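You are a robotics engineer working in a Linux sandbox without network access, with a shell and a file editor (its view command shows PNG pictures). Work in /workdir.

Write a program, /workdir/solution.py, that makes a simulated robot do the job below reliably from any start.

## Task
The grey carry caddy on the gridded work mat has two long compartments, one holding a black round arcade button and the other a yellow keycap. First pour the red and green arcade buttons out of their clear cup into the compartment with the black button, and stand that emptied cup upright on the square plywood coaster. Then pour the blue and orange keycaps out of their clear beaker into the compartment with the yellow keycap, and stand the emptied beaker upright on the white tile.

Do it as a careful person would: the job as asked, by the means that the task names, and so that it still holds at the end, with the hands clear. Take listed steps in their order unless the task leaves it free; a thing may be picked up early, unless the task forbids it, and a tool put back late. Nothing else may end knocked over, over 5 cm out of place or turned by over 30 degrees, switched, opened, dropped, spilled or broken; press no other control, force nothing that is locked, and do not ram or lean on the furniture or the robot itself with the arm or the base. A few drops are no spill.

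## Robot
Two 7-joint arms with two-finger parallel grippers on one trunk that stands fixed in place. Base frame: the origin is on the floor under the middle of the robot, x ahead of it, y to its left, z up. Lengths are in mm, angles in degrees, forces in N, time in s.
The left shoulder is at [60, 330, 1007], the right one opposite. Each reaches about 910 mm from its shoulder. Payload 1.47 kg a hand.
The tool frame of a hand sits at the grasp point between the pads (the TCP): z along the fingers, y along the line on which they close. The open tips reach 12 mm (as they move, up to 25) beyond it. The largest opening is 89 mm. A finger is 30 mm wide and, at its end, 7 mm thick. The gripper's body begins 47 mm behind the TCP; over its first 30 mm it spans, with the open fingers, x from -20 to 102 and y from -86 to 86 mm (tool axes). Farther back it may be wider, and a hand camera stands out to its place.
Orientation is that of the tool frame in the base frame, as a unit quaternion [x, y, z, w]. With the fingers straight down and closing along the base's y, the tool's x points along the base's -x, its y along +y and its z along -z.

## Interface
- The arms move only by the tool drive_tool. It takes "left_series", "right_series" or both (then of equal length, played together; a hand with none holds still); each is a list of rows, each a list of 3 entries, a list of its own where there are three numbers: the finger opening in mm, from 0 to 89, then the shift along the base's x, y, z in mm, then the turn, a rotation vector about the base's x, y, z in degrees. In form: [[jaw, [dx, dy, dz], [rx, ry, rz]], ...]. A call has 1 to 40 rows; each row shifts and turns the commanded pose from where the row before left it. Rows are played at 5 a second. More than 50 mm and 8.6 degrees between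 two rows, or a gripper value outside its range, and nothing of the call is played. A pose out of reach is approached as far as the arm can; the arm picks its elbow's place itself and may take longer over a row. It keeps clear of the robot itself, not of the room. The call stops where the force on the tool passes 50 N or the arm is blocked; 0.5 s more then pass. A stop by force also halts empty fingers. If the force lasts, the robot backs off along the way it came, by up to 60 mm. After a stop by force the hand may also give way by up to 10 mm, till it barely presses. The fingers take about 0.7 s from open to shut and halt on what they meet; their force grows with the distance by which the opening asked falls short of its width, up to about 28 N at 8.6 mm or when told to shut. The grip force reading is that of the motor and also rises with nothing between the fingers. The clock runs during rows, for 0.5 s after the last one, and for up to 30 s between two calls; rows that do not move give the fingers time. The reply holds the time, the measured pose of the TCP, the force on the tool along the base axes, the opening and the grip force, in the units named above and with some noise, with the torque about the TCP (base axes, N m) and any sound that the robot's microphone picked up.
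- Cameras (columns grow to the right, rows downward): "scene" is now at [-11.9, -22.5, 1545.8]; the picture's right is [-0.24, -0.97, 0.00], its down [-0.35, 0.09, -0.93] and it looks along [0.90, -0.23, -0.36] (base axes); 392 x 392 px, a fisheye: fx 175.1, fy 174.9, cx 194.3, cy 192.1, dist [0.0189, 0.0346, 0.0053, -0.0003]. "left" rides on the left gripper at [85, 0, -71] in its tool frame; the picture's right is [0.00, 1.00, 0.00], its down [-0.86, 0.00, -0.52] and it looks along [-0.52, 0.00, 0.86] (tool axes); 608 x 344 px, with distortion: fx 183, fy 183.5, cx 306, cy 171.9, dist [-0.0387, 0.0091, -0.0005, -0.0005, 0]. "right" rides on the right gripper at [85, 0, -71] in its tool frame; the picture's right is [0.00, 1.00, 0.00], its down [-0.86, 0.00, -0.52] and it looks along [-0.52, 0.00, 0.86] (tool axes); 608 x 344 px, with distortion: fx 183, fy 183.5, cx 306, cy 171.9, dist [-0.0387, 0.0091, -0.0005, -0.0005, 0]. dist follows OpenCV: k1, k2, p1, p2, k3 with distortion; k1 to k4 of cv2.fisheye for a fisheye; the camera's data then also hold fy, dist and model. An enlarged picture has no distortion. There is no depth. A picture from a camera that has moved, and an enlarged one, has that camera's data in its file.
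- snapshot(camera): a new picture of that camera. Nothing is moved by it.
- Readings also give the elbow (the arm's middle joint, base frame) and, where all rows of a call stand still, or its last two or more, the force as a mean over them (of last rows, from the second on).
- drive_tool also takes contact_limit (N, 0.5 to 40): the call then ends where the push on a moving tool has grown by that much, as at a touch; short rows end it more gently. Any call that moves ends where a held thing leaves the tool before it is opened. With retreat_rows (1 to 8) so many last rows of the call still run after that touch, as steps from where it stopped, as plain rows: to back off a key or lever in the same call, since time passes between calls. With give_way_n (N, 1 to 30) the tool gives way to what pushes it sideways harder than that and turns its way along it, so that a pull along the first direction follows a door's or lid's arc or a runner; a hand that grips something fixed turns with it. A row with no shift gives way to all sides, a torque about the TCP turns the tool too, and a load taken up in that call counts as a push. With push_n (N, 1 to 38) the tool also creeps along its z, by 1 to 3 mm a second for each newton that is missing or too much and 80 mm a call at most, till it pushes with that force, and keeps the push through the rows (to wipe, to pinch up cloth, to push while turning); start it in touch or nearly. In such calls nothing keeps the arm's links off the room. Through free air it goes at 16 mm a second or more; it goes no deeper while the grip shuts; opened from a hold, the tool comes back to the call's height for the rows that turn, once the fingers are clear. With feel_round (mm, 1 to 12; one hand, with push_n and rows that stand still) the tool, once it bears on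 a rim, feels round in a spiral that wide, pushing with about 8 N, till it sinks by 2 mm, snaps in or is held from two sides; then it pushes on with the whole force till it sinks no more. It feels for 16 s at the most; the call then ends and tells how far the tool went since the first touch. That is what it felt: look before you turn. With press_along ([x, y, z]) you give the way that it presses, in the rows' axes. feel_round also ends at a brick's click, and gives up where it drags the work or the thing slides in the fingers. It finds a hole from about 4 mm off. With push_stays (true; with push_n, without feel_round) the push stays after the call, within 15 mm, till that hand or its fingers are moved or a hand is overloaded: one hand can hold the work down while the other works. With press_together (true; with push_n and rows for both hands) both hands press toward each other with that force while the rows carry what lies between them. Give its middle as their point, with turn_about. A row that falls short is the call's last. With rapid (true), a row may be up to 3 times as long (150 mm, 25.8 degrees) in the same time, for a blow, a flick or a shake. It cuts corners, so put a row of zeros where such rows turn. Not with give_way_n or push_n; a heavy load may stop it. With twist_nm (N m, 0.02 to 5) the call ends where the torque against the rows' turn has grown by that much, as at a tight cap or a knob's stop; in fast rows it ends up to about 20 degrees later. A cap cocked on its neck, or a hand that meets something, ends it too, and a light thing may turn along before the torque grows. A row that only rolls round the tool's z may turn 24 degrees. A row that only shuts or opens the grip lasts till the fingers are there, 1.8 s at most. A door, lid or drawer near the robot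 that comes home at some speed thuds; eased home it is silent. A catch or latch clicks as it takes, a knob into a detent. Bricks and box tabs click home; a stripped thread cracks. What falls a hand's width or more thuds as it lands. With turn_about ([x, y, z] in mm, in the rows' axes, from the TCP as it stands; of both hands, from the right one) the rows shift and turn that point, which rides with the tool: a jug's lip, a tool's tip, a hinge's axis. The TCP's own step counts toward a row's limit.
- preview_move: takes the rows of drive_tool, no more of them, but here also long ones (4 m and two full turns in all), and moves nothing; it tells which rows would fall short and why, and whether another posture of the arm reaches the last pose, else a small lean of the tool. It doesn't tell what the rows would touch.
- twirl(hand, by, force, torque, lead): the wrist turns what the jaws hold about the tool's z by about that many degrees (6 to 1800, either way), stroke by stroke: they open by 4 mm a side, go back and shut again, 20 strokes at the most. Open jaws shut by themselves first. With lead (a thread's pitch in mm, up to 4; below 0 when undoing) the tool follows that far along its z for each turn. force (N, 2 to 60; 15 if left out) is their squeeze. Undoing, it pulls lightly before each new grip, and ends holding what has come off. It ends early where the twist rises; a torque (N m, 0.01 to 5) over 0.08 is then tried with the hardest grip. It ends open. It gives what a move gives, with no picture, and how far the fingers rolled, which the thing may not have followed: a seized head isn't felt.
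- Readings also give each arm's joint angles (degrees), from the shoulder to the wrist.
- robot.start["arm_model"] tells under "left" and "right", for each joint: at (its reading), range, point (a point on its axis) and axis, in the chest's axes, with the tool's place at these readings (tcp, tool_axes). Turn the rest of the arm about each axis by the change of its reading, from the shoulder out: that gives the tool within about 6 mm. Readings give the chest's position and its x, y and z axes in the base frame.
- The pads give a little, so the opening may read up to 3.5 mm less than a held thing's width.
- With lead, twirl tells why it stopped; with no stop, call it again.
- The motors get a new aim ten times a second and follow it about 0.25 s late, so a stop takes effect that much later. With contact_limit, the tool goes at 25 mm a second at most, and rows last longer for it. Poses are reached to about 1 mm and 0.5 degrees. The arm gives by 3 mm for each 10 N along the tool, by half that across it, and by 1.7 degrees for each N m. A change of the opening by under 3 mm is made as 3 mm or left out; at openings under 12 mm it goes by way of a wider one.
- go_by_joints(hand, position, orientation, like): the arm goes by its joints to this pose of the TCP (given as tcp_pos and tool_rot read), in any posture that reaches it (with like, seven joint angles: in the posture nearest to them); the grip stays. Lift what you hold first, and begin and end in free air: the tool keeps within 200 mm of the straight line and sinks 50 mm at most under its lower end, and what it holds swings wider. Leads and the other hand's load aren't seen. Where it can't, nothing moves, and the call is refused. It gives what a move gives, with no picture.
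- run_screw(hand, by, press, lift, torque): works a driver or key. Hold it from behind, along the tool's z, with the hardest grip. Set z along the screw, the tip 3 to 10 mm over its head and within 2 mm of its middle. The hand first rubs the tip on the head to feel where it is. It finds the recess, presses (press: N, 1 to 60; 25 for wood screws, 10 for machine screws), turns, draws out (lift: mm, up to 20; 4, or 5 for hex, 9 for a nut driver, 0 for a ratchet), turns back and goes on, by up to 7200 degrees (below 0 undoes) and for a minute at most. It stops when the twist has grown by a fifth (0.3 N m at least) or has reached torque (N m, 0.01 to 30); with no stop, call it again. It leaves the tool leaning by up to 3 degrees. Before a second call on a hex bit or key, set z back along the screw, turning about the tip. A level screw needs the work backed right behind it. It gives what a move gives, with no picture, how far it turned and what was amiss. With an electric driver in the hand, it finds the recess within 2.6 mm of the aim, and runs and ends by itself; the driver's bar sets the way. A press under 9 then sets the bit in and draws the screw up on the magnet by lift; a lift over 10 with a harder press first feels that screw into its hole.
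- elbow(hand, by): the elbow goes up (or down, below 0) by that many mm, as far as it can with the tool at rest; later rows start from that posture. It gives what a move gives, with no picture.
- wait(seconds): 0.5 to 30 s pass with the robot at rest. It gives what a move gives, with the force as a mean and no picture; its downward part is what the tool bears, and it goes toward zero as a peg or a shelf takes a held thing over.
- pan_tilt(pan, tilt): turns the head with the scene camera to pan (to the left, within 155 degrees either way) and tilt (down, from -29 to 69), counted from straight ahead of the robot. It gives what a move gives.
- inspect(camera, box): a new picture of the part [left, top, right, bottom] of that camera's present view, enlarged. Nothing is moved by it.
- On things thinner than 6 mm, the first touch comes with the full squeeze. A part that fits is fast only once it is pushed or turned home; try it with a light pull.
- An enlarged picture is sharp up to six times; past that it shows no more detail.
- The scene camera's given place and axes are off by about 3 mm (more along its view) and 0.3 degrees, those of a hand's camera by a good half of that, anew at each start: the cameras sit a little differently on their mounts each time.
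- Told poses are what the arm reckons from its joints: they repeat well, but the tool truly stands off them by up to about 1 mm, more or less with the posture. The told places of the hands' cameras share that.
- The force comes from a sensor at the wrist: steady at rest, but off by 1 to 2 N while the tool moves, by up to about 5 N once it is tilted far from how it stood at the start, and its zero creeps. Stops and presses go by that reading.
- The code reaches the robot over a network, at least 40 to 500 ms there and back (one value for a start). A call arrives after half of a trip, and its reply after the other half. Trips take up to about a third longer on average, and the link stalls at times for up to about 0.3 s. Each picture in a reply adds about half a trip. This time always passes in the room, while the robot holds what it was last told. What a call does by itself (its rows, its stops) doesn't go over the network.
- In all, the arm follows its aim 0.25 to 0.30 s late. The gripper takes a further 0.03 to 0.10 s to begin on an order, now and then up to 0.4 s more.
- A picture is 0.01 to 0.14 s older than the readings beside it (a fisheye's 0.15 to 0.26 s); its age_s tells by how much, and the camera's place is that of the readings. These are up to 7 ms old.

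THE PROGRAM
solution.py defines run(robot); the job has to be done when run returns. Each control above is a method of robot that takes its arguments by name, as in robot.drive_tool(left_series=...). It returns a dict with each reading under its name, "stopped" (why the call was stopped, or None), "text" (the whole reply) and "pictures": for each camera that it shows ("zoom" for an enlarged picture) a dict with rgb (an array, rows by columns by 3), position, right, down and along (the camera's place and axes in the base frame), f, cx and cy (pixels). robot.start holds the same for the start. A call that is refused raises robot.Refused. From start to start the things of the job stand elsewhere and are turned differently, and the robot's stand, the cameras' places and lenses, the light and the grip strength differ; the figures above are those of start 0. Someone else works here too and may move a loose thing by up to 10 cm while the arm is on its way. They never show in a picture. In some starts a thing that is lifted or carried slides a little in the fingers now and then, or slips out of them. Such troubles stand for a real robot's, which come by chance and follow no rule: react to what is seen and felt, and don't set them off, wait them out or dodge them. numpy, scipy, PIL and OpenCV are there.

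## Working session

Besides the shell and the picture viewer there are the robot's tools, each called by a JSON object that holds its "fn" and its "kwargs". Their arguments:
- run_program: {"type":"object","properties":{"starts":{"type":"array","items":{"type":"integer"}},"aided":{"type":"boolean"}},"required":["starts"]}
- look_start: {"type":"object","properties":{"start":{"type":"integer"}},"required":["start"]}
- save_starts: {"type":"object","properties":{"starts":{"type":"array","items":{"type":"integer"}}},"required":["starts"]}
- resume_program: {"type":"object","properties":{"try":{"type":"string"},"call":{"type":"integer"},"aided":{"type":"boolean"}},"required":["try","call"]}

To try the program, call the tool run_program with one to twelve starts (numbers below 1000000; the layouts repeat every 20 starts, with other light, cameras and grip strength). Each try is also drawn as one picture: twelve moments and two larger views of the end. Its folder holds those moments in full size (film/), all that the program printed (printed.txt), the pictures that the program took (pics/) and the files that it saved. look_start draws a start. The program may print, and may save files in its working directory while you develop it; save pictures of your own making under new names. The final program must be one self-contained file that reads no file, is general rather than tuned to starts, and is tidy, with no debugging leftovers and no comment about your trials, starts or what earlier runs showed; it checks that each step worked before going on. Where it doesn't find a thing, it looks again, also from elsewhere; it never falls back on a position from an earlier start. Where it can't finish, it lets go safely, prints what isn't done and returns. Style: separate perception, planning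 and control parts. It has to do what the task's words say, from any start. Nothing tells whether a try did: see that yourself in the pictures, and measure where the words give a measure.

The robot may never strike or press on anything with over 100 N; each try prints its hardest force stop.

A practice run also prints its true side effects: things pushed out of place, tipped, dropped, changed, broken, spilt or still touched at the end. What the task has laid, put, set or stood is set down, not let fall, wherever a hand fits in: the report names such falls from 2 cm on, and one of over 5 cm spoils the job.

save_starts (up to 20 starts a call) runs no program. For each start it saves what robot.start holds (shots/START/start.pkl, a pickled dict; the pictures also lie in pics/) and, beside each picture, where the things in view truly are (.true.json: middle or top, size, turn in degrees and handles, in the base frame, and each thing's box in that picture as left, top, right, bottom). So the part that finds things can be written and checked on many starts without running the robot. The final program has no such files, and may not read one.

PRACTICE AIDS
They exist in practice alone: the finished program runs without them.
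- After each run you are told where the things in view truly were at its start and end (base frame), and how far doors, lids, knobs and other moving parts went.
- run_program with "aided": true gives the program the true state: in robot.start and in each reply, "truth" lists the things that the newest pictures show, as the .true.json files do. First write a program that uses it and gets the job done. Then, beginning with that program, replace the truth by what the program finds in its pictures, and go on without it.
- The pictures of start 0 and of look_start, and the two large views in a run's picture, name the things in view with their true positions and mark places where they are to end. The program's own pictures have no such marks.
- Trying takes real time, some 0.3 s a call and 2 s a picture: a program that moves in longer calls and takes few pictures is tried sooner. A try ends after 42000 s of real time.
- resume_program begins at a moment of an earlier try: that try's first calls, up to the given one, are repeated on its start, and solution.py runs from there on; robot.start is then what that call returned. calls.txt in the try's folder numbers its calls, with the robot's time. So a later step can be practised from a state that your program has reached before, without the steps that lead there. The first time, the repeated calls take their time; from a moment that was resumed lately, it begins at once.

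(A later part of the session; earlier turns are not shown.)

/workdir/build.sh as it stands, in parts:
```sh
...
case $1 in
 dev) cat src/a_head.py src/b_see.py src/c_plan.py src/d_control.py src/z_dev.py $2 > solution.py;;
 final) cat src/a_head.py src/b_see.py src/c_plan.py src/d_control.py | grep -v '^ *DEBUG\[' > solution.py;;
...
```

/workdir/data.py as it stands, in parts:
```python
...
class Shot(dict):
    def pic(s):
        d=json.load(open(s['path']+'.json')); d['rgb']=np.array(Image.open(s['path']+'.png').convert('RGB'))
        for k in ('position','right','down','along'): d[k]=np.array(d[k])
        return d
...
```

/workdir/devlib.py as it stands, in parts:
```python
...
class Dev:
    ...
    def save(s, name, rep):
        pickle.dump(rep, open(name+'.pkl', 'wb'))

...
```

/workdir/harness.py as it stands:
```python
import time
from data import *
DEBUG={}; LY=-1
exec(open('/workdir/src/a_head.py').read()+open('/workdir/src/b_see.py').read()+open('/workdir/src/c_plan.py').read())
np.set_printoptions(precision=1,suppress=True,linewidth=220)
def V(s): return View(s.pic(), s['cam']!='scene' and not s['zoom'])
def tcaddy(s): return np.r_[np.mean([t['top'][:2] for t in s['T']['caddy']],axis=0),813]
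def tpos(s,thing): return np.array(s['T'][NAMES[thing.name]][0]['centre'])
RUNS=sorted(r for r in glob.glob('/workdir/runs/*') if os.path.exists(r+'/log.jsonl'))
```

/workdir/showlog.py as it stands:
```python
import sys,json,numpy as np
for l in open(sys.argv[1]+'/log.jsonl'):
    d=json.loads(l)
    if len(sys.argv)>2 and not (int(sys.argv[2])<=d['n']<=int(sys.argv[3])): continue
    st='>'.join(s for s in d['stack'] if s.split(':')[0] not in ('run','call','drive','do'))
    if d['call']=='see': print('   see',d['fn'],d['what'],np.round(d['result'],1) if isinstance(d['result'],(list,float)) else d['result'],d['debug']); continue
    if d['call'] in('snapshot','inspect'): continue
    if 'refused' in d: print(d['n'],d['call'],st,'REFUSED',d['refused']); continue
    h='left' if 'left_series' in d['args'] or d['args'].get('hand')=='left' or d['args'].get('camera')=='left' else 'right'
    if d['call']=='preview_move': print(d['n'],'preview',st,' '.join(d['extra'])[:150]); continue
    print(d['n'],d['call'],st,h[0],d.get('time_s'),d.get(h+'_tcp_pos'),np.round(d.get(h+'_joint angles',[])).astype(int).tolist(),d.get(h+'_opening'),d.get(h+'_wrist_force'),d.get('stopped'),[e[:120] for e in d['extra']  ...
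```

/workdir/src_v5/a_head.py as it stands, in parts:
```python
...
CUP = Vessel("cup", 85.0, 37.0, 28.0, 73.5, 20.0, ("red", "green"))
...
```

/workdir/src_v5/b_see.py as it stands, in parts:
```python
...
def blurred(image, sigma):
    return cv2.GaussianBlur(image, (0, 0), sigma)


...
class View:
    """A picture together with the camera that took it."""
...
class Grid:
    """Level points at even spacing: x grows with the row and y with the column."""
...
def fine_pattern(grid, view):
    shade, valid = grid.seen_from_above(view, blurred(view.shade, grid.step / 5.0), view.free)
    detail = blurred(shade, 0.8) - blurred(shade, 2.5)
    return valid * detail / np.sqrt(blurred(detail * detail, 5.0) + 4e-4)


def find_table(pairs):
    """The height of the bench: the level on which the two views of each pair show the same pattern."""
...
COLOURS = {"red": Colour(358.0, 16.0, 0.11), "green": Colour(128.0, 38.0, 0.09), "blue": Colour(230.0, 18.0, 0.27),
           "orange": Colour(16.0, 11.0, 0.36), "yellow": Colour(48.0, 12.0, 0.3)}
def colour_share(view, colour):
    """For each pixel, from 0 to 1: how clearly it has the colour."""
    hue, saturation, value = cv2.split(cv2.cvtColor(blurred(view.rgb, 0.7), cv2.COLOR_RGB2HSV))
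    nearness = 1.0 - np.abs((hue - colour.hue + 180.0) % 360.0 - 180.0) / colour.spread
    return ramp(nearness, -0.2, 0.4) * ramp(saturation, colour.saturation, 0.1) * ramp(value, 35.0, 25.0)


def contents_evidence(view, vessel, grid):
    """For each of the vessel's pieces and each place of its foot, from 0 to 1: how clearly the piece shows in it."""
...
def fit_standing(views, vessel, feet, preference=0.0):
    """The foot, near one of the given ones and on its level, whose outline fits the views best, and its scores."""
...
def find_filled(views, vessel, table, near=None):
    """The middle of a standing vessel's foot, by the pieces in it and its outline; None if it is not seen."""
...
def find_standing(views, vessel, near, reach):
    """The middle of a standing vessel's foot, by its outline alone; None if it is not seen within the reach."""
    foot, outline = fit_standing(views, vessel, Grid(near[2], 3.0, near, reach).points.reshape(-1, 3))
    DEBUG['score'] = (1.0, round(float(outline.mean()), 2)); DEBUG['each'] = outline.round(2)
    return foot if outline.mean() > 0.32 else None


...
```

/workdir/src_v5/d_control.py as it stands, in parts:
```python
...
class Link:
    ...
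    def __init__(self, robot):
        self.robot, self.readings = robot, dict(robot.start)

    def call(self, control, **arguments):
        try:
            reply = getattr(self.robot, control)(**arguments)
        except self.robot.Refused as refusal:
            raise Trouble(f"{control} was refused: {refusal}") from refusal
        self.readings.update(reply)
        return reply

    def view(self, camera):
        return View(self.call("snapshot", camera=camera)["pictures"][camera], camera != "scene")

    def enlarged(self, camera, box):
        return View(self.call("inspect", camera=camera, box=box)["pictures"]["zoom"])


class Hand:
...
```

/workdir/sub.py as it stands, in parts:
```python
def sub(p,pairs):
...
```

View /workdir/view/a.png

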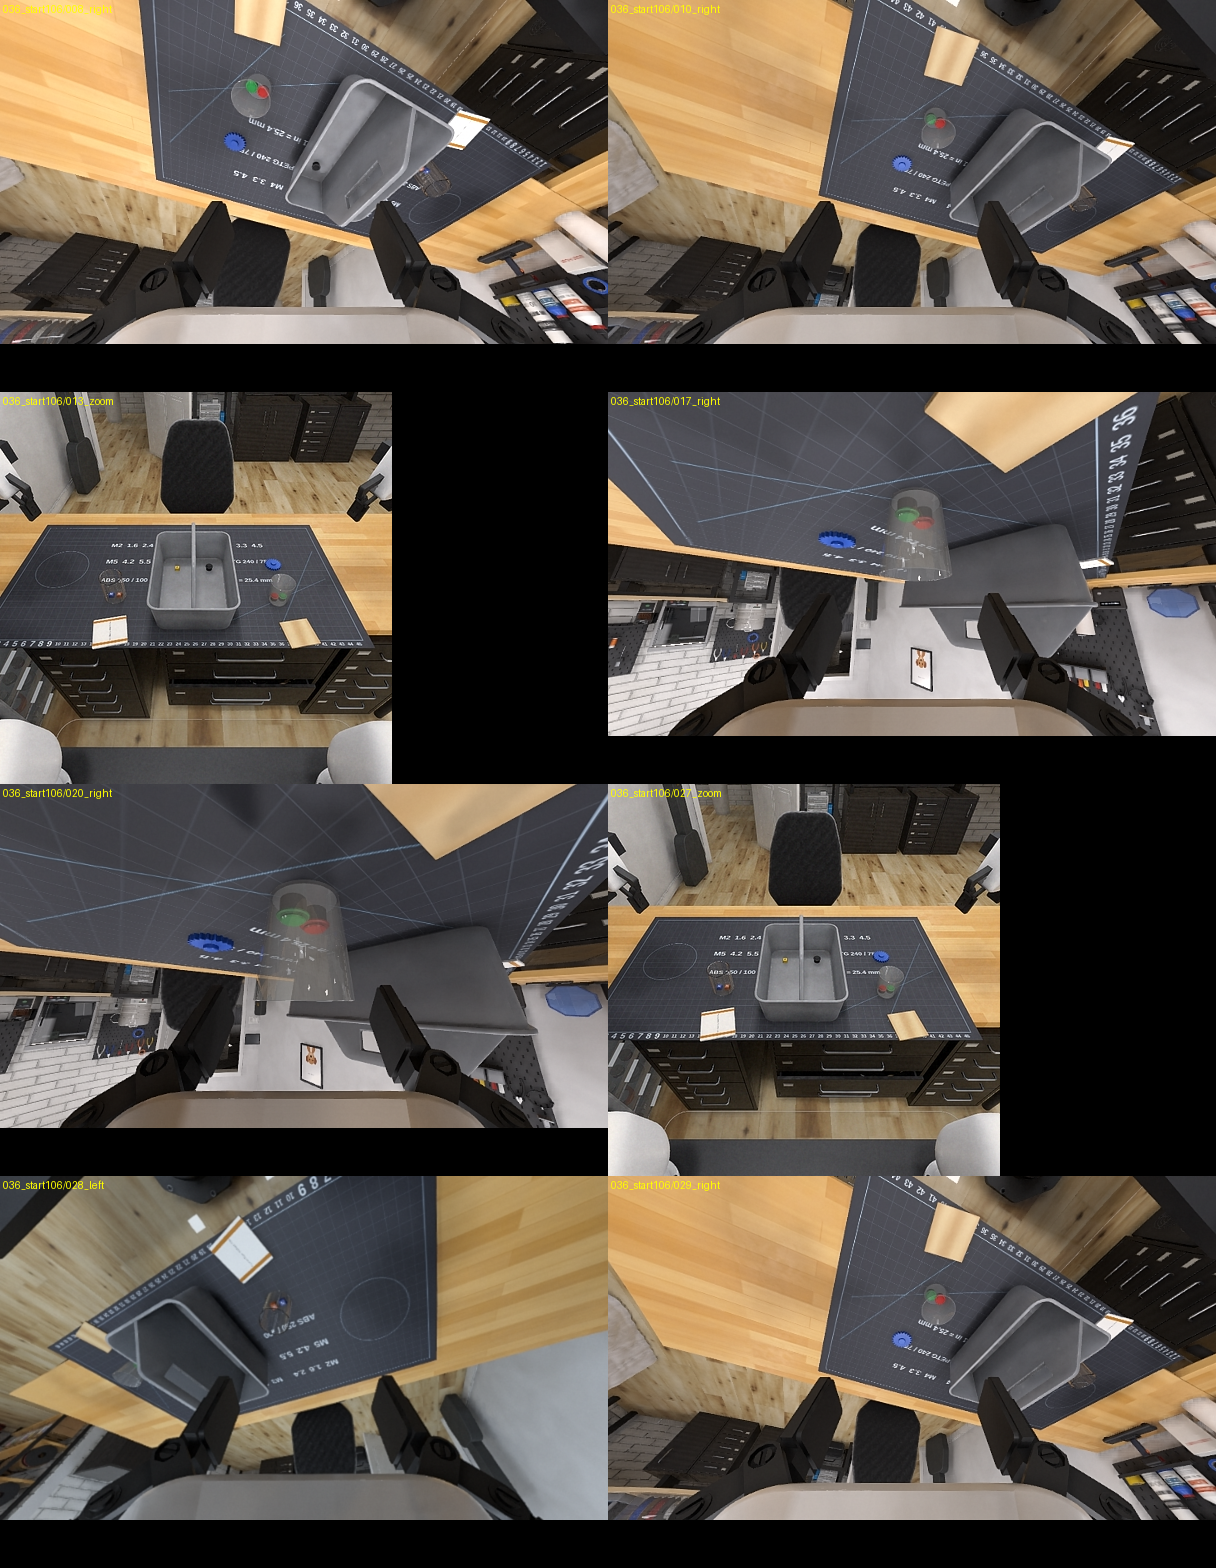

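```bash
cd /workdir; cat > /tmp/t5.py <<'E'
import sys; sys.path.insert(0,'/workdir')
from harness import *
def load(p): return View(Shot(path=p).pic(),'zoom' not in p)
R='/workdir/runs/036_start106/pics/'
table=find_table([(load(R+'003_left'),load(R+'005_left')),(load(R+'008_right'),load(R+'010_right'))]); print(table)
true=np.array([575.,-280,table])
for n in ('017_right','020_right','037_right','040_right'):
    v=load(R+n); f=find_filled([v],CUP,table,true); print(n,f,DEBUG)
    grid=Grid(table,3.0,true,150.); feet=grid.points.reshape(-1,3)
    pieces=np.array([contents_evidence(v,CUP,grid)])
    together=np.sqrt((pieces.mean(axis=0)+0.02).prod(axis=0)); likely=np.argsort(-together)[:600]
    k=np.argmin(np.linalg.norm(feet-true,axis=1)); print('  at truth',pieces[0,:,k].round(2),'in likely',k in likely,'best',feet[likely[0]],together[likely[0]].round(2))
    print('  fit',fit_standing([v],CUP,feet[likely],0.5*together[likely]), find_standing([v],CUP,true,30),DEBUG)
v=load(R+'020_right')
img=np.hstack([v.rgb.clip(0,255),np.dstack([colour_share(v,COLOURS['red'])*255,colour_share(v,COLOURS['green'])*255,0*v.shade])]).astype(np.uint8)
Image.fromarray(img).save('/workdir/view/a.png')
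raw=Shot(path=R+'020_right').pic()['rgb']
for (x,y) in ((316,143),(293,132)):
    print(raw[y,x],v.rgb[y,x].round(),cv2.cvtColor(blurred(v.rgb,0.7),cv2.COLOR_RGB2HSV)[y,x].round(2).tolist())
E
python3 /tmp/t5.py
```

```text
804.0
017_right [ 581. -277.  804.] {'score': (1.0, 0.36)}
  at truth [1. 1.] in likely True best [ 584. -271.  804.] 1.02
  fit (array([ 581., -277.,  804.]), array([0.4])) [ 581. -277.  804.] {'score': (1.0, 0.36), 'each': array([0.4])}
020_right None {'score': (1.0, 0.19), 'each': array([0.4])}
  at truth [1. 1.] in likely True best [ 587. -283.  804.] 1.02
  fit (array([ 583., -271.,  804.]), array([0.2])) None {'score': (1.0, 0.19), 'each': array([0.2])}
037_right [ 580. -277.  804.] {'score': (1.0, 0.36), 'each': array([0.2])}
  at truth [1. 1.] in likely True best [ 554. -274.  804.] 1.02
  fit (array([ 580., -277.,  804.]), array([0.4])) None {'score': (1.0, 0.3), 'each': array([0.3])}
040_right None {'score': (1.0, 0.19), 'each': array([0.3])}
  at truth [1. 1.] in likely True best [ 596. -280.  804.] 1.02
  fit (array([ 584., -270.,  804.]), array([0.2])) None {'score': (1.0, 0.19), 'each': array([0.2])}
[143  86  81] [144.  87.  80.] [7.320000171661377, 0.4399999976158142, 143.72000122070312]
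[ 90 125  89] [ 90. 127.  87.] [114.87000274658203, 0.3100000023841858, 127.33000183105469]
```

View /workdir/view/a.png

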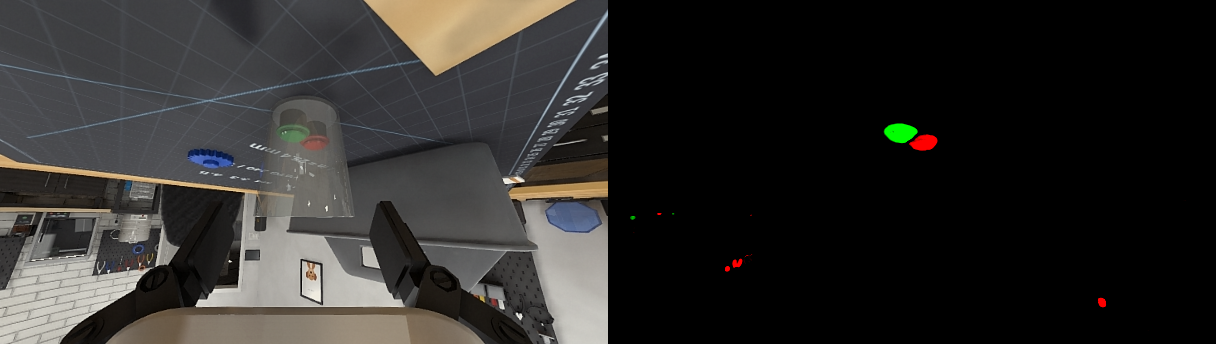

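```bash
cd /workdir; cat > /tmp/t6.py <<'E'
import sys; sys.path.insert(0,'/workdir')
from harness import *
def load(p): return View(Shot(path=p).pic(),'zoom' not in p)
def pairs_of(r):
    F=sorted(f[:-4] for f in glob.glob(r+'/pics/*.png') if not os.path.basename(f).startswith('000'))[:4]
    if len(F)<4 or [f.split('_')[-1] for f in F]!=['left','left','right','right']: return None
    V=[load(f) for f in F]; return [(V[0],V[1]),(V[2],V[3])]
def agree(pair,z,step):
    g=Grid(z,step); return (fine_pattern(g,pair[0])*fine_pattern(g,pair[1])).mean()
if __name__=='__main__':
    P=pairs_of('/workdir/runs/036_start106')
    for step,zs in ((5.,np.arange(776,850,8.)),(2.5,np.arange(794,826,2.))):
        print(zs)
        for p in P: print(np.array([1000*agree(p,z,step) for z in zs]))
    for p in P: print([ (v.eye, v.focal) for v in p])
    for r in sorted(glob.glob('/workdir/runs/*')):
        P=pairs_of(r)
        if P is None or 'start' not in r: continue
        zs=np.arange(796,830,1.); A=np.array([[agree(p,z,2.5) for z in zs] for p in P])
        print(r[-14:],zs[A.argmax(1)],(1000*A.max(1)).round(),zs[A.sum(0).argmax()],find_table(P))
E
python3 /tmp/t6.py; python3 - <<'E'
import json,glob,numpy as np
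v=[]
for r in glob.glob('/workdir/runs/*/log.jsonl'):
    for l in open(r):
        d=json.loads(l)
        if d.get('fn')=='find_table': v.append(d['result']); break
print(sorted(v))
E
```

```text
[776. 784. 792. 800. 808. 816. 824. 832. 840. 848.]
[110.4 141.5 164.1 169.6 155.  125.6  91.4  63.8  47.3  41.2]
[ 75.4  98.5 125.7 148.5 156.7 146.9 122.5  92.2  67.6  51.9]
[794. 796. 798. 800. 802. 804. 806. 808. 810. 812. 814. 816. 818. 820. 822. 824.]
[103.2 108.7 111.8 112.4 110.2 105.5  98.4  89.8  80.2  70.1  60.5  51.2  43.1  36.1  30.3  25.8]
[ 58.1  68.8  80.3  91.8 102.1 110.2 115.5 117.4 115.4 109.9 101.2  90.7  79.2  67.4  55.9  45.8]
[(array([ 413.2,  240.6, 1256.5]), array([183. , 183.5])), (array([ 413.1,  420.4, 1257.6]), array([183. , 183.5]))]
[(array([ 412.9, -241.8, 1257.1]), array([183. , 183.5])), (array([ 411.7, -421.1, 1256.8]), array([183. , 183.5]))]
s/026_start102 [814. 812.] [101. 137.] 813.0 813.0
uns/026_start2 [814. 812.] [116. 138.] 813.0 813.0
ns/026_start22 [811. 811.] [114. 132.] 811.0 811.0
ns/026_start82 [814. 809.] [109. 134.] 812.0 812.0
s/029_start102 [814. 812.] [103. 136.] 813.0 813.0
ns/029_start14 [814. 810.] [116. 143.] 812.0 812.0
ns/029_start26 [814. 815.] [118. 107.] 814.0 814.0
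ns/029_start52 [814. 808.] [117. 144.] 811.0 811.0
ns/029_start53 [811. 812.] [97. 95.] 811.0 811.0
ns/029_start59 [812. 814.] [121. 129.] 813.0 813.0
ns/029_start62 [810. 809.] [112. 134.] 810.0 810.0
ns/029_start74 [812. 815.] [119. 141.] 814.0 814.0
s/030_start100 [812. 809.] [115. 138.] 810.0 810.0
ns/030_start89 [812. 815.] [119. 126.] 813.0 813.0
ns/030_start90 [814. 812.] [122. 147.] 813.0 813.0
ns/030_start91 [813. 811.] [105. 131.] 812.0 812.0
ns/030_start92 [812. 814.] [126. 136.] 812.0 812.0
ns/030_start93 [815. 816.] [ 99. 101.] 816.0 816.0
ns/030_start94 [808. 810.] [116. 138.] 809.0 809.0
ns/030_start95 [815. 812.] [112. 127.] 814.0 814.0
ns/030_start96 [815. 813.] [114. 134.] 814.0 814.0
ns/030_start97 [810. 813.] [120. 133.] 811.0 811.0
ns/030_start98 [813. 810.] [120. 129.] 812.0 812.0
ns/030_start99 [812. 811.] [108. 135.] 811.0 811.0
uns/031_start0 [812. 809.] [110. 133.] 811.0 811.0
ns/031_start11 [815. 811.] [100. 125.] 813.0 813.0
ns/031_start13 [816. 810.] [100.  98.] 813.0 813.0
ns/031_start18 [812. 814.] [118. 138.] 813.0 813.0
uns/031_start2 [813. 811.] [112. 134.] 812.0 812.0
ns/031_start21 [812. 810.] [124. 139.] 811.0 811.0
uns/031_start5 [814. 811.] [126. 117.] 813.0 813.0
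uns/031_start6 [813. 810.] [121. 116.] 811.0 811.0
uns/031_start8 [812. 812.] [127. 139.] 812.0 812.0
ns/031_start95 [815. 812.] [112. 127.] 814.0 814.0
uns/033_start1 [815. 812.] [105. 140.] 813.0 813.0
ns/033_start14 [814. 811.] [116. 142.] 812.0 812.0
uns/033_start3 [812. 808.] [126. 147.] 810.0 810.0
uns/033_start4 [814. 806.] [124. 130.] 811.0 811.0
uns/033_start6 [813. 809.] [121. 115.] 811.0 811.0
uns/033_start9 [809. 811.] [124. 123.] 810.0 810.0
s/036_start103 [809. 814.] [126. 139.] 811.0 811.0
s/036_start104 [813. 812.] [128. 133.] 813.0 813.0
s/036_start105 [816. 816.] [119. 115.] 816.0 816.0
s/036_start106 [799. 808.] [112. 117.] 804.0 804.0
s/036_start107 [811. 814.] [115. 137.] 813.0 813.0
s/036_start108 [812. 813.] [135. 137.] 813.0 813.0
s/036_start109 [812. 812.] [116. 126.] 812.0 812.0
s/036_start110 [810. 808.] [114. 145.] 809.0 809.0
s/036_start111 [813. 813.] [107. 125.] 813.0 813.0
s/036_start112 [815. 814.] [121. 144.] 814.0 814.0
s/036_start113 [811. 812.] [101. 103.] 811.0 811.0
s/036_start114 [815. 814.] [119. 142.] 814.0 814.0
[809.0, 810.0, 810.0, 810.0, 810.0, 810.0, 810.0, 810.0, 810.0, 810.0, 810.0, 810.0, 811.0, 811.0, 811.0, 811.0, 811.0, 811.0, 811.0, 811.0, 811.0, 811.0, 811.0, 811.0, 811.0, 811.0, 811.0, 811.0, 811.0, 811.0, 811.0, 811.0, 811.0, 811.0, 811.0, 811.0, 811.0, 812.0, 812.0, 812.0, 812.0, 812.0, 812.0, 812.0, 812.0, 812.0, 812.0, 812.0, 812.0, 812.0, 813.0, 813.0, 813.0, 813.0, 813.0, 813.0, 813.0, 813.0, 813.0, 813.0, 813.0, 813.0, 813.0, 813.0, 813.0, 813.0, 813.0, 813.0, 813.0, 813.0, 813.0, 813.0, 813.0, 813.0, 813.0, 814.0, 814.0, 814.0, 814.0, 814.0, 814.0, 814.0, 814.0, 814.0, 814.0, 814.0, 815.0]
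```

```bash
cd /workdir; cat > /tmp/t7.py <<'E'
import sys; sys.path.insert(0,'/workdir'); sys.path.insert(0,'/tmp')
from t6 import *
R='/workdir/runs/036_start106/pics/'
for n in ('003_left','005_left','028_left','008_right','010_right','029_right','013_zoom'):
    d=json.load(open(R+n+'.json')); print(n,d.get('age_s'),d['position'],np.round(d['along'],4).tolist(),d['f'])
zs=np.arange(790,830,1.)
for a,b in (('003_left','005_left'),('003_left','028_left'),('008_right','010_right'),('008_right','029_right'),('005_left','010_right'),('028_left','029_right'),('003_left','008_right'),('028_left','013_zoom'),('029_right','013_zoom'),('003_left','013_zoom'),('008_right','013_zoom')):
    p=(load(R+a),load(R+b)); A=np.array([agree(p,z,2.5) for z in zs]); print(a,b,zs[A.argmax()],round(1000*A.max()))
import re
for r in sorted(glob.glob('/workdir/runs/*')):
    P=pairs_of(r)
    if P is None: continue
    F=sorted(f for f in glob.glob(r+'/pics/*.json') if not os.path.basename(f).startswith('000') and 'true' not in f)[:4]
    T=[float(l.split()[1]) for l in open(r+'/calls.txt').read().splitlines()[:8]]
    zs=np.arange(796,830,1.); A=np.array([[agree(p,z,2.5) for z in zs] for p in P])
    print(r[-12:],zs[A.argmax(1)]-813,[json.load(open(f)).get('age_s') for f in F],np.round(np.diff(T)[::2],1))
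E
python3 /tmp/t7.py
```

```text
003_left 0.108 [413.2, 240.6, 1256.5] [0.5963, -0.2797, -0.7525] 183.0
005_left 0.121 [413.1, 420.4, 1257.6] [0.5958, -0.2757, -0.7543] 183.0
028_left 0.11 [413.3, 420.2, 1257.2] [0.595, -0.2745, -0.7554] 183.0
008_right 0.126 [412.9, -241.8, 1257.1] [0.5957, 0.2831, -0.7517] 183.0
010_right 0.128 [411.7, -421.1, 1256.8] [0.597, 0.2795, -0.7519] 183.0
029_right 0.115 [412.5, -421.6, 1256.8] [0.5953, 0.2835, -0.7519] 183.0
013_zoom 0.214 [-20.7, 0.0, 1508.9] [0.7063, 0.0008, -0.708] 273.7
003_left 005_left 799.0 112
003_left 028_left 811.0 121
008_right 010_right 808.0 117
008_right 029_right 812.0 119
005_left 010_right 790.0 15
028_left 029_right 811.0 20
003_left 008_right 810.0 38
028_left 013_zoom 814.0 48
029_right 013_zoom 811.0 84
003_left 013_zoom 817.0 47
008_right 013_zoom 811.0 90
026_start102 [ 1. -1.] [0.026, 0.047, 0.037, 0.033] [0.4 0.4 0.4 0.4]
s/026_start2 [ 1. -1.] [0.031, 0.02, 0.043, 0.045] [0.  0.1 0.  0.1]
/026_start22 [-2. -2.] [0.036, 0.025, 0.045, 0.036] [0.1 0.1 0.1 0.1]
/026_start82 [ 1. -4.] [0.04, 0.035, 0.027, 0.022] [0.3 0.4 0.5 0.4]
029_start102 [ 1. -1.] [0.052, 0.031, 0.041, 0.03] [0.4 0.4 0.4 0.3]
/029_start14 [ 1. -3.] [0.039, 0.028, 0.035, 0.021] [0.4 0.4 0.4 0.4]
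/029_start26 [1. 2.] [0.03, 0.044, 0.031, 0.019] [0.3 0.2 0.3 0.3]
/029_start52 [ 1. -5.] [0.091, 0.091, 0.115, 0.115] [0.  0.1 0.1 0.1]
/029_start53 [-2. -1.] [0.027, 0.047, 0.026, 0.05] [0.3 0.2 0.3 0.3]
/029_start59 [-1.  1.] [0.091, 0.108, 0.106, 0.106] [0.4 0.4 0.4 0.4]
/029_start62 [-3. -4.] [0.024, 0.048, 0.044, 0.021] [0.1 0.  0.1 0.1]
/029_start74 [-1.  2.] [0.021, 0.023, 0.022, 0.045] [0.2 0.2 0.2 0.2]
030_start100 [-1. -4.] [0.054, 0.028, 0.031, 0.05] [0.  0.1 0.  0.1]
/030_start89 [-1.  2.] [0.015, 0.031, 0.026, 0.039] [0.4 0.5 0.4 0.4]
/030_start90 [ 1. -1.] [0.025, 0.039, 0.04, 0.054] [0.2 0.3 0.2 0.3]
/030_start91 [ 0. -2.] [0.04, 0.022, 0.032, 0.04] [0.2 0.2 0.2 0.2]
/030_start92 [-1.  1.] [0.034, 0.028, 0.043, 0.04] [0.3 0.3 0.3 0.3]
/030_start93 [2. 3.] [0.04, 0.024, 0.047, 0.05] [0.4 0.3 0.3 0.3]
/030_start94 [-5. -3.] [0.103, 0.13, 0.1, 0.12] [0.1 0.1 0.1 0.1]
/030_start95 [ 2. -1.] [0.019, 0.023, 0.027, 0.034] [0.1 0.2 0.2 0.1]
/030_start96 [2. 0.] [0.037, 0.042, 0.027, 0.038] [0.2 0.1 0.1 0.2]
/030_start97 [-3.  0.] [0.119, 0.106, 0.106, 0.107] [0.1 0.1 0.1 0.1]
/030_start98 [ 0. -3.] [0.043, 0.018, 0.027, 0.016] [0.2 0.3 0.3 0.3]
/030_start99 [-1. -2.] [0.049, 0.047, 0.024, 0.04] [0.1 0.  0.  0.1]
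s/031_start0 [-1. -4.] [0.097, 0.099, 0.083, 0.107] [0.4 0.4 0.4 0.5]
/031_start11 [ 2. -2.] [0.03, 0.025, 0.053, 0.032] [0.5 0.6 0.4 0.4]
/031_start13 [ 3. -3.] [0.033, 0.047, 0.047, 0.033] [0.3 0.4 0.3 0.4]
/031_start18 [-1.  1.] [0.022, 0.042, 0.045, 0.029] [0.1 0.1 0.1 0.1]
s/031_start2 [ 0. -2.] [0.034, 0.037, 0.026, 0.028] [0.1 0.  0.1 0.1]
/031_start21 [-1. -3.] [0.095, 0.109, 0.089, 0.109] [0.  0.  0.1 0. ]
s/031_start5 [ 1. -2.] [0.022, 0.017, 0.025, 0.043] [0.1 0.1 0.1 0. ]
s/031_start6 [ 0. -3.] [0.031, 0.032, 0.018, 0.018] [0.1 0.1 0.1 0. ]
s/031_start8 [-1. -1.] [0.035, 0.048, 0.05, 0.043] [0.2 0.1 0.2 0.1]
/031_start95 [ 2. -1.] [0.022, 0.036, 0.03, 0.034] [0.2 0.2 0.2 0.1]
s/033_start1 [ 2. -1.] [0.024, 0.024, 0.047, 0.048] [0.3 0.4 0.5 0.6]
/033_start14 [ 1. -2.] [0.039, 0.037, 0.022, 0.024] [0.4 0.4 0.4 0.4]
s/033_start3 [-1. -5.] [0.045, 0.033, 0.044, 0.045] [0. 0. 0. 0.]
s/033_start4 [ 1. -7.] [0.128, 0.118, 0.137, 0.138] [0.1 0.2 0.1 0.1]
s/033_start6 [ 0. -4.] [0.038, 0.021, 0.021, 0.035] [0.  0.1 0.1 0.1]
s/033_start9 [-4. -2.] [0.023, 0.051, 0.045, 0.04] [0.2 0.2 0.1 0.1]
036_start103 [-4.  1.] [0.041, 0.024, 0.025, 0.021] [0.5 0.4 0.5 0.5]
036_start104 [ 0. -1.] [0.022, 0.028, 0.032, 0.031] [0.3 0.2 0.5 0.3]
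036_start105 [3. 3.] [0.049, 0.024, 0.023, 0.034] [0.2 0.2 0.2 0.2]
036_start106 [-14.  -5.] [0.108, 0.121, 0.126, 0.128] [0.1 0.1 0.1 0. ]
036_start107 [-2.  1.] [0.02, 0.025, 0.028, 0.027] [0.4 0.4 0.4 0.4]
036_start108 [-1.  0.] [0.031, 0.022, 0.035, 0.026] [0.2 0.2 0.2 0.3]
036_start109 [-1. -1.] [0.05, 0.045, 0.021, 0.039] [0.1 0.1 0.1 0.1]
036_start110 [-3. -5.] [0.11, 0.119, 0.108, 0.108] [0.1 0.  0.  0.1]
036_start111 [0. 0.] [0.074, 0.097, 0.07, 0.093] [0.4 0.4 0.4 0.4]
036_start112 [2. 1.] [0.054, 0.054, 0.03, 0.037] [0.2 0.3 0.2 0.2]
036_start113 [-2. -1.] [0.097, 0.098, 0.077, 0.077] [0.2 0.1 0.2 0.1]
036_start114 [2. 1.] [0.043, 0.041, 0.03, 0.028] [0.2 0.1 0.1 0.2]
```

```bash
cd /workdir; grep -n "at_rest" src/d_control.py; python3 - <<'E'
from sub import sub
sub('d_control.py',[
("""        self.robot, self.readings = robot, dict(robot.start)
""","""        self.robot, self.readings, self.at_rest = robot, dict(robot.start), True
"""),
("""        self.readings.update(reply)
        return reply
""","""        self.readings.update(reply)
        self.at_rest = control in ("wait", "snapshot", "inspect")
        return reply

    def pictures(self, control, **arguments):
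        \"\"\"Pictures are older than the camera's place that comes with them, so a motion has to die away first.\"\"\"
        if not self.at_rest:
            self.call("wait", seconds=0.5)
        return self.call(control, **arguments)["pictures"]
"""),
("""View(self.call("snapshot", camera=camera)["pictures"][camera], camera != "scene")""","""View(self.pictures("snapshot", camera=camera)[camera], camera != "scene")"""),
("""View(self.call("inspect", camera=camera, box=box)["pictures"]["zoom"])""","""View(self.pictures("inspect", camera=camera, box=box)["zoom"])"""),
])
E
sed -n 25,56p src/d_control.py; cat margins.py; ls runs | tail -3
```

```text
    """A thing was not seen from anywhere."""


class Link:
    """The robot, together with its latest readings."""

    def __init__(self, robot):
        self.robot, self.readings, self.at_rest = robot, dict(robot.start), True

    def call(self, control, **arguments):
        try:
            reply = getattr(self.robot, control)(**arguments)
        except self.robot.Refused as refusal:
            raise Trouble(f"{control} was refused: {refusal}") from refusal
        self.readings.update(reply)
        self.at_rest = control in ("wait", "snapshot", "inspect")
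        return reply

    def pictures(self, control, **arguments):
        """Pictures are older than the camera's place that comes with them, so a motion has to die away first."""
        if not self.at_rest:
            self.call("wait", seconds=0.5)
        return self.call(control, **arguments)["pictures"]

    def view(self, camera):
        return View(self.pictures("snapshot", camera=camera)[camera], camera != "scene")

    def enlarged(self, camera, box):
        return View(self.pictures("inspect", camera=camera, box=box)["zoom"])


class Hand:
import sys,json,numpy as np
for r in sys.argv[1:]:
    L=[json.loads(l) for l in open(r+'/log.jsonl')]; S=[d for d in L if d['call']=='see']
    def f(fn): return [d for d in S if d['fn']==fn or fn=='find_vessel' and d['fn'] in ('find_filled','find_standing')]
    r2=lambda v: round(float(v),2)
    o=[r[5:].ljust(12),'T',f('find_table')[0]['result'],'cad',r2(min(d['debug']['score'] for d in f('find_caddy'))),
       'side',[d['debug']['score'] for d in f('find_black_side')],
       'pad',[max(d['debug']['score']) if d['result'] else -max(d['debug']['score']) for d in f('find_pad')],
       'ves',[d['debug']['score'][1] if d['result'] else -d['debug']['score'][1] for d in f('find_vessel')],
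       'ev',min(d['debug']['score'][0] for d in f('find_vessel')),
       'hold',min(d['debug']['score'] for d in f('find_hold')),int(max(np.abs(d['debug']['change']).max() for d in f('find_hold'))),
       'left',max(max(d['debug']['share']) for d in f('holds_pieces')),
       'pcs',[r2(d['result']) for d in f('piece_evidence') if d['what'][1] not in('black','yellow')]]
    print(*[str(x).replace(', ',' ').replace('0.','.') for x in o])
036_start112
036_start113
036_start114
```

```bash
cd /workdir; python3 showlog.py runs/033_start1 88 104| sed -E 's/:[0-9]+//g' | cut -c1-240; python3 - <<'E'
import json
for r,a,b in (('033_start1',36,104),('032_start2',0,400)):
    last={}
    for l in open(f'/workdir/runs/{r}/log.jsonl'):
        d=json.loads(l)
        if not a<=d['n']<=b: continue
        for t in d.get('truth') or []:
            if t['name'] in('empty measuring cup',) and r[2]=='3' or r[2]=='2' and t['name'] in('keycap',):
                k=str({k:v for k,v in t.items() if k not in('box','name')})
                if k not in last: print(r,d['n'],t['name'],k[:200]); last[k]=1
E
python3 - <<'E'
import json,glob
names={}
for f in glob.glob('/workdir/shots/*/pics/*.true.json')+glob.glob('/workdir/shots/*/*.true.json'):
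    d=json.load(open(f)); d=d if isinstance(d,list) else d.get('things',d)
    for t in d: names.setdefault(t['name'],t)
for k,v in names.items(): print(k,{a:b for a,b in v.items() if a!='box'})
E
```

```text
88 drive_tool advance>stand>stand><genexpr>>hover_over>follow>move r 226.8 [576.3, -444.4, 926.0] [-6, 2, -14, 132, 72, 34, 74] 73.7 [0.3, 0.2, 0.0] None []
   see find_hold ['cup'] [42.2  1.  47.7] {'score': 0.41, 'change': [-1.0, 1.0, 0.0, 1.0]}
   see find_pad ['coaster'] [ 581.5 -444.   818. ] {'score': [0.65]}
90 drive_tool advance>stand>stand><genexpr>>hover_over>follow>move r 229.9 [577.5, -447.4, 926.2] [-6, 2, -15, 132, 73, 34, 73] 73.7 [0.2, -0.7, 0.0] None []
91 drive_tool advance>stand>stand>set_down>move r 235.8 [577.5, -447.3, 881.8] [-7, 8, -14, 132, 82, 34, 63] 73.7 [0.5, 0.0, 0.6] stopped in row 25 (right hand): the force on the tool changed by as much as was asked; the commanded pose now 
92 drive_tool advance>stand>stand>set_down>let_go>set_jaw r 237.7 [577.7, -447.3, 881.8] [-7, 8, -14, 132, 82, 34, 63] 88.8 [0.8, 0.1, 0.2] None []
93 drive_tool advance>stand>stand>set_down>let_go>move r 240.0 [510.8, -481.8, 954.2] [-11, -9, -18, 140, 62, 40, 76] 88.8 [0.2, -0.4, 0.1] None []
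   see find_pad ['coaster'] [ 579.  -445.5  818. ] {'score': [0.52]}
   see find_standing ['cup'] [ 585.  -443.5  818. ] {'score': [1.0, 0.41], 'each': [0.41]}
95 drive_tool advance>park>move r 243.4 [510.9, -482.4, 1142.6] [-16, -20, -15, 122, 40, 58, 104] 88.8 [0.6, -0.3, -0.1] None []
96 go_by_joints advance>park>go_by_joints r 245.5 [500.1, -379.4, 1202.4] [-14, -9, 4, 90, 6, 91, 145] 88.8 [0.2, -0.1, 0.2] None []
97 preview missing_pieces>look_into>reachable every row is in reach
98 drive_tool missing_pieces>look_into>follow>move r 252.8 [505.7, -110.9, 1109.3] [14, -17, 16, 120, -16, 50, 49] 88.8 [0.4, -0.1, 0.2] None []
101 drive_tool missing_pieces>look_into>park>move r 255.6 [505.8, -110.9, 1141.8] [14, -16, 16, 115, -15, 56, 47] 88.8 [0.4, -0.2, 0.1] None []
102 go_by_joints missing_pieces>look_into>park>go_by_joints r 258.7 [500.3, -379.8, 1202.9] [-13, -9, 3, 90, 6, 91, 146] 88.8 [0.9, -0.1, -0.2] None []
   see piece_evidence [-1, 'red'] 0.6 {}
   see piece_evidence [-1, 'green'] 0.5 {}
103 preview advance>pick_up><genexpr>>approach>reachable every row is in reach
104 drive_tool advance>pick_up><genexpr>>approach>follow>move l 262.7 [580.6, 271.2, 960.3] [1, -1, -5, 130, 63, 41, 78] 88.8 [0.5, -0.1, -0.7] None []
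033_start1 36 empty measuring cup {'centre': [663.0, -115.0, 1018.0], 'size': [76.0, 74.0, 85.0], 'yaw': -75.0, 'tilt': 1, 'foot_top_z': [975.0, 1062.0]}
033_start1 37 empty measuring cup {'centre': [664.0, -109.0, 860.0], 'size': [76.0, 74.0, 85.0], 'yaw': -73.0, 'tilt': 0, 'foot_top_z': [817.0, 902.0]}
033_start1 68 empty measuring cup {'centre': [663.0, -109.0, 860.0], 'size': [76.0, 74.0, 85.0], 'yaw': -73.0, 'tilt': 0, 'foot_top_z': [817.0, 902.0]}
033_start1 69 empty measuring cup {'centre': [661.0, -109.0, 1011.0], 'size': [76.0, 74.0, 85.0], 'yaw': -73.0, 'tilt': 1, 'foot_top_z': [967.0, 1054.0]}
033_start1 70 empty measuring cup {'centre': [661.0, -109.0, 1011.0], 'size': [76.0, 74.0, 85.0], 'yaw': -72.0, 'tilt': 1, 'foot_top_z': [968.0, 1054.0]}
033_start1 71 empty measuring cup {'centre': [619.0, -329.0, 900.0], 'size': [76.0, 74.0, 85.0], 'yaw': -132.0, 'tilt': 0, 'foot_top_z': [857.0, 943.0]}
033_start1 72 empty measuring cup {'centre': [620.0, -329.0, 856.0], 'size': [76.0, 74.0, 85.0], 'yaw': -132.0, 'tilt': 0, 'foot_top_z': [813.0, 899.0]}
033_start1 73 empty measuring cup {'centre': [619.0, -329.0, 856.0], 'size': [76.0, 74.0, 85.0], 'yaw': -132.0, 'tilt': 0, 'foot_top_z': [813.0, 898.0]}
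033_start1 84 empty measuring cup {'centre': [619.0, -328.0, 856.0], 'size': [76.0, 74.0, 85.0], 'yaw': -132.0, 'tilt': 1, 'foot_top_z': [813.0, 900.0]}
033_start1 85 empty measuring cup {'centre': [619.0, -328.0, 896.0], 'size': [76.0, 74.0, 85.0], 'yaw': -132.0, 'tilt': 1, 'foot_top_z': [852.0, 939.0]}
033_start1 86 empty measuring cup {'centre': [619.0, -328.0, 895.0], 'size': [76.0, 74.0, 85.0], 'yaw': -132.0, 'tilt': 1, 'foot_top_z': [852.0, 939.0]}
033_start1 88 empty measuring cup {'centre': [582.0, -442.0, 905.0], 'size': [76.0, 74.0, 85.0], 'yaw': -145.0, 'tilt': 1, 'foot_top_z': [862.0, 949.0]}
033_start1 90 empty measuring cup {'centre': [584.0, -445.0, 905.0], 'size': [76.0, 74.0, 85.0], 'yaw': -145.0, 'tilt': 1, 'foot_top_z': [862.0, 949.0]}
033_start1 91 empty measuring cup {'centre': [583.0, -445.0, 861.0], 'size': [76.0, 74.0, 85.0], 'yaw': -145.0, 'tilt': 1, 'foot_top_z': [818.0, 905.0]}
033_start1 92 empty measuring cup {'centre': [583.0, -446.0, 861.0], 'size': [76.0, 74.0, 85.0], 'yaw': -145.0, 'tilt': 0, 'foot_top_z': [818.0, 903.0]}
032_start2 2 keycap {'centre': [800.0, -131.0, 822.0], 'size': [18.0, 18.0, 10.0], 'yaw': -90.0, 'tilt': 0, 'foot_top_z': [817.0, 827.0]}
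032_start2 16 keycap {'centre': [823.0, 84.0, 818.0], 'size': [18.0, 18.0, 10.0], 'yaw': 169.0, 'tilt': 0, 'foot_top_z': [813.0, 823.0]}
032_start2 229 keycap {'centre': [602.0, -173.0, 826.0], 'size': [18.0, 18.0, 10.0], 'yaw': 3.0, 'tilt': 90, 'foot_top_z': [817.0, 835.0]}
empty measuring cup {'name': 'empty measuring cup', 'centre': [653.0, -230.0, 856.0], 'size': [76.0, 74.0, 85.0], 'yaw': -90.0, 'tilt': 0, 'foot_top_z': [813.0, 898.0]}
caddy {'name': 'caddy', 'top': [698.0, -9.0, 817.0], 'size': [316.0, 99.0], 'yaw': 0.0}
arcade button {'name': 'arcade button', 'centre': [653.0, -217.0, 827.0], 'size': [22.0, 22.0, 20.0], 'yaw': -90.0, 'tilt': 0, 'foot_top_z': [817.0, 837.0]}
plywood coaster {'name': 'plywood coaster', 'centre': [531.0, -299.0, 815.0], 'size': [90.0, 90.0, 5.0], 'yaw': -72.0, 'tilt': 0, 'foot_top_z': [813.0, 818.0]}
lab beaker {'name': 'lab beaker', 'centre': [666.0, 310.0, 860.0], 'size': [75.0, 71.0, 95.0], 'yaw': 0.0, 'tilt': 0, 'foot_top_z': [813.0, 908.0]}
transfer tile {'name': 'transfer tile', 'centre': [588.0, 446.0, 816.0], 'size': [100.0, 100.0, 7.0], 'yaw': 132.0, 'tilt': 0, 'foot_top_z': [813.0, 820.0]}
```

```bash
cd /workdir && ls && diff -r src src_v5 | head -60 && cat build.sh
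```

```text
__pycache__
build.sh
data.py
devlib.py
harness.py
margins.py
mont.py
pics
rehearse.py
runs
shots
showlog.py
sl.sh
slips.py
solution.py
solution_final_v2.py.txt
solution_final_v3.py.txt
solution_final_v4.py.txt
solution_final_v5.py.txt
src
src_v1
src_v2
src_v3
src_v5
src_v5a
start0
sub.py
view
diff -r src/d_control.py src_v5/d_control.py
32c32
<         self.robot, self.readings, self.at_rest = robot, dict(robot.start), True
---
>         self.robot, self.readings = robot, dict(robot.start)
40d39
<         self.at_rest = control in ("wait", "snapshot", "inspect")
43,48d41
<     def pictures(self, control, **arguments):
<         """Pictures are older than the camera's place that comes with them, so a motion has to die away first."""
<         if not self.at_rest:
<             self.call("wait", seconds=0.5)
<         return self.call(control, **arguments)["pictures"]
< 
50c43
<         return View(self.pictures("snapshot", camera=camera)[camera], camera != "scene")
---
>         return View(self.call("snapshot", camera=camera)["pictures"][camera], camera != "scene")
53c46
<         return View(self.pictures("inspect", camera=camera, box=box)["zoom"])
---
>         return View(self.call("inspect", camera=camera, box=box)["pictures"]["zoom"])
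#!/bin/bash
# build.sh dev|final [fault file]
cd /workdir
case $1 in
 dev) cat src/a_head.py src/b_see.py src/c_plan.py src/d_control.py src/z_dev.py $2 > solution.py;;
 final) cat src/a_head.py src/b_see.py src/c_plan.py src/d_control.py | grep -v '^ *DEBUG\[' > solution.py;;
esac
python3 -c "import solution"
```

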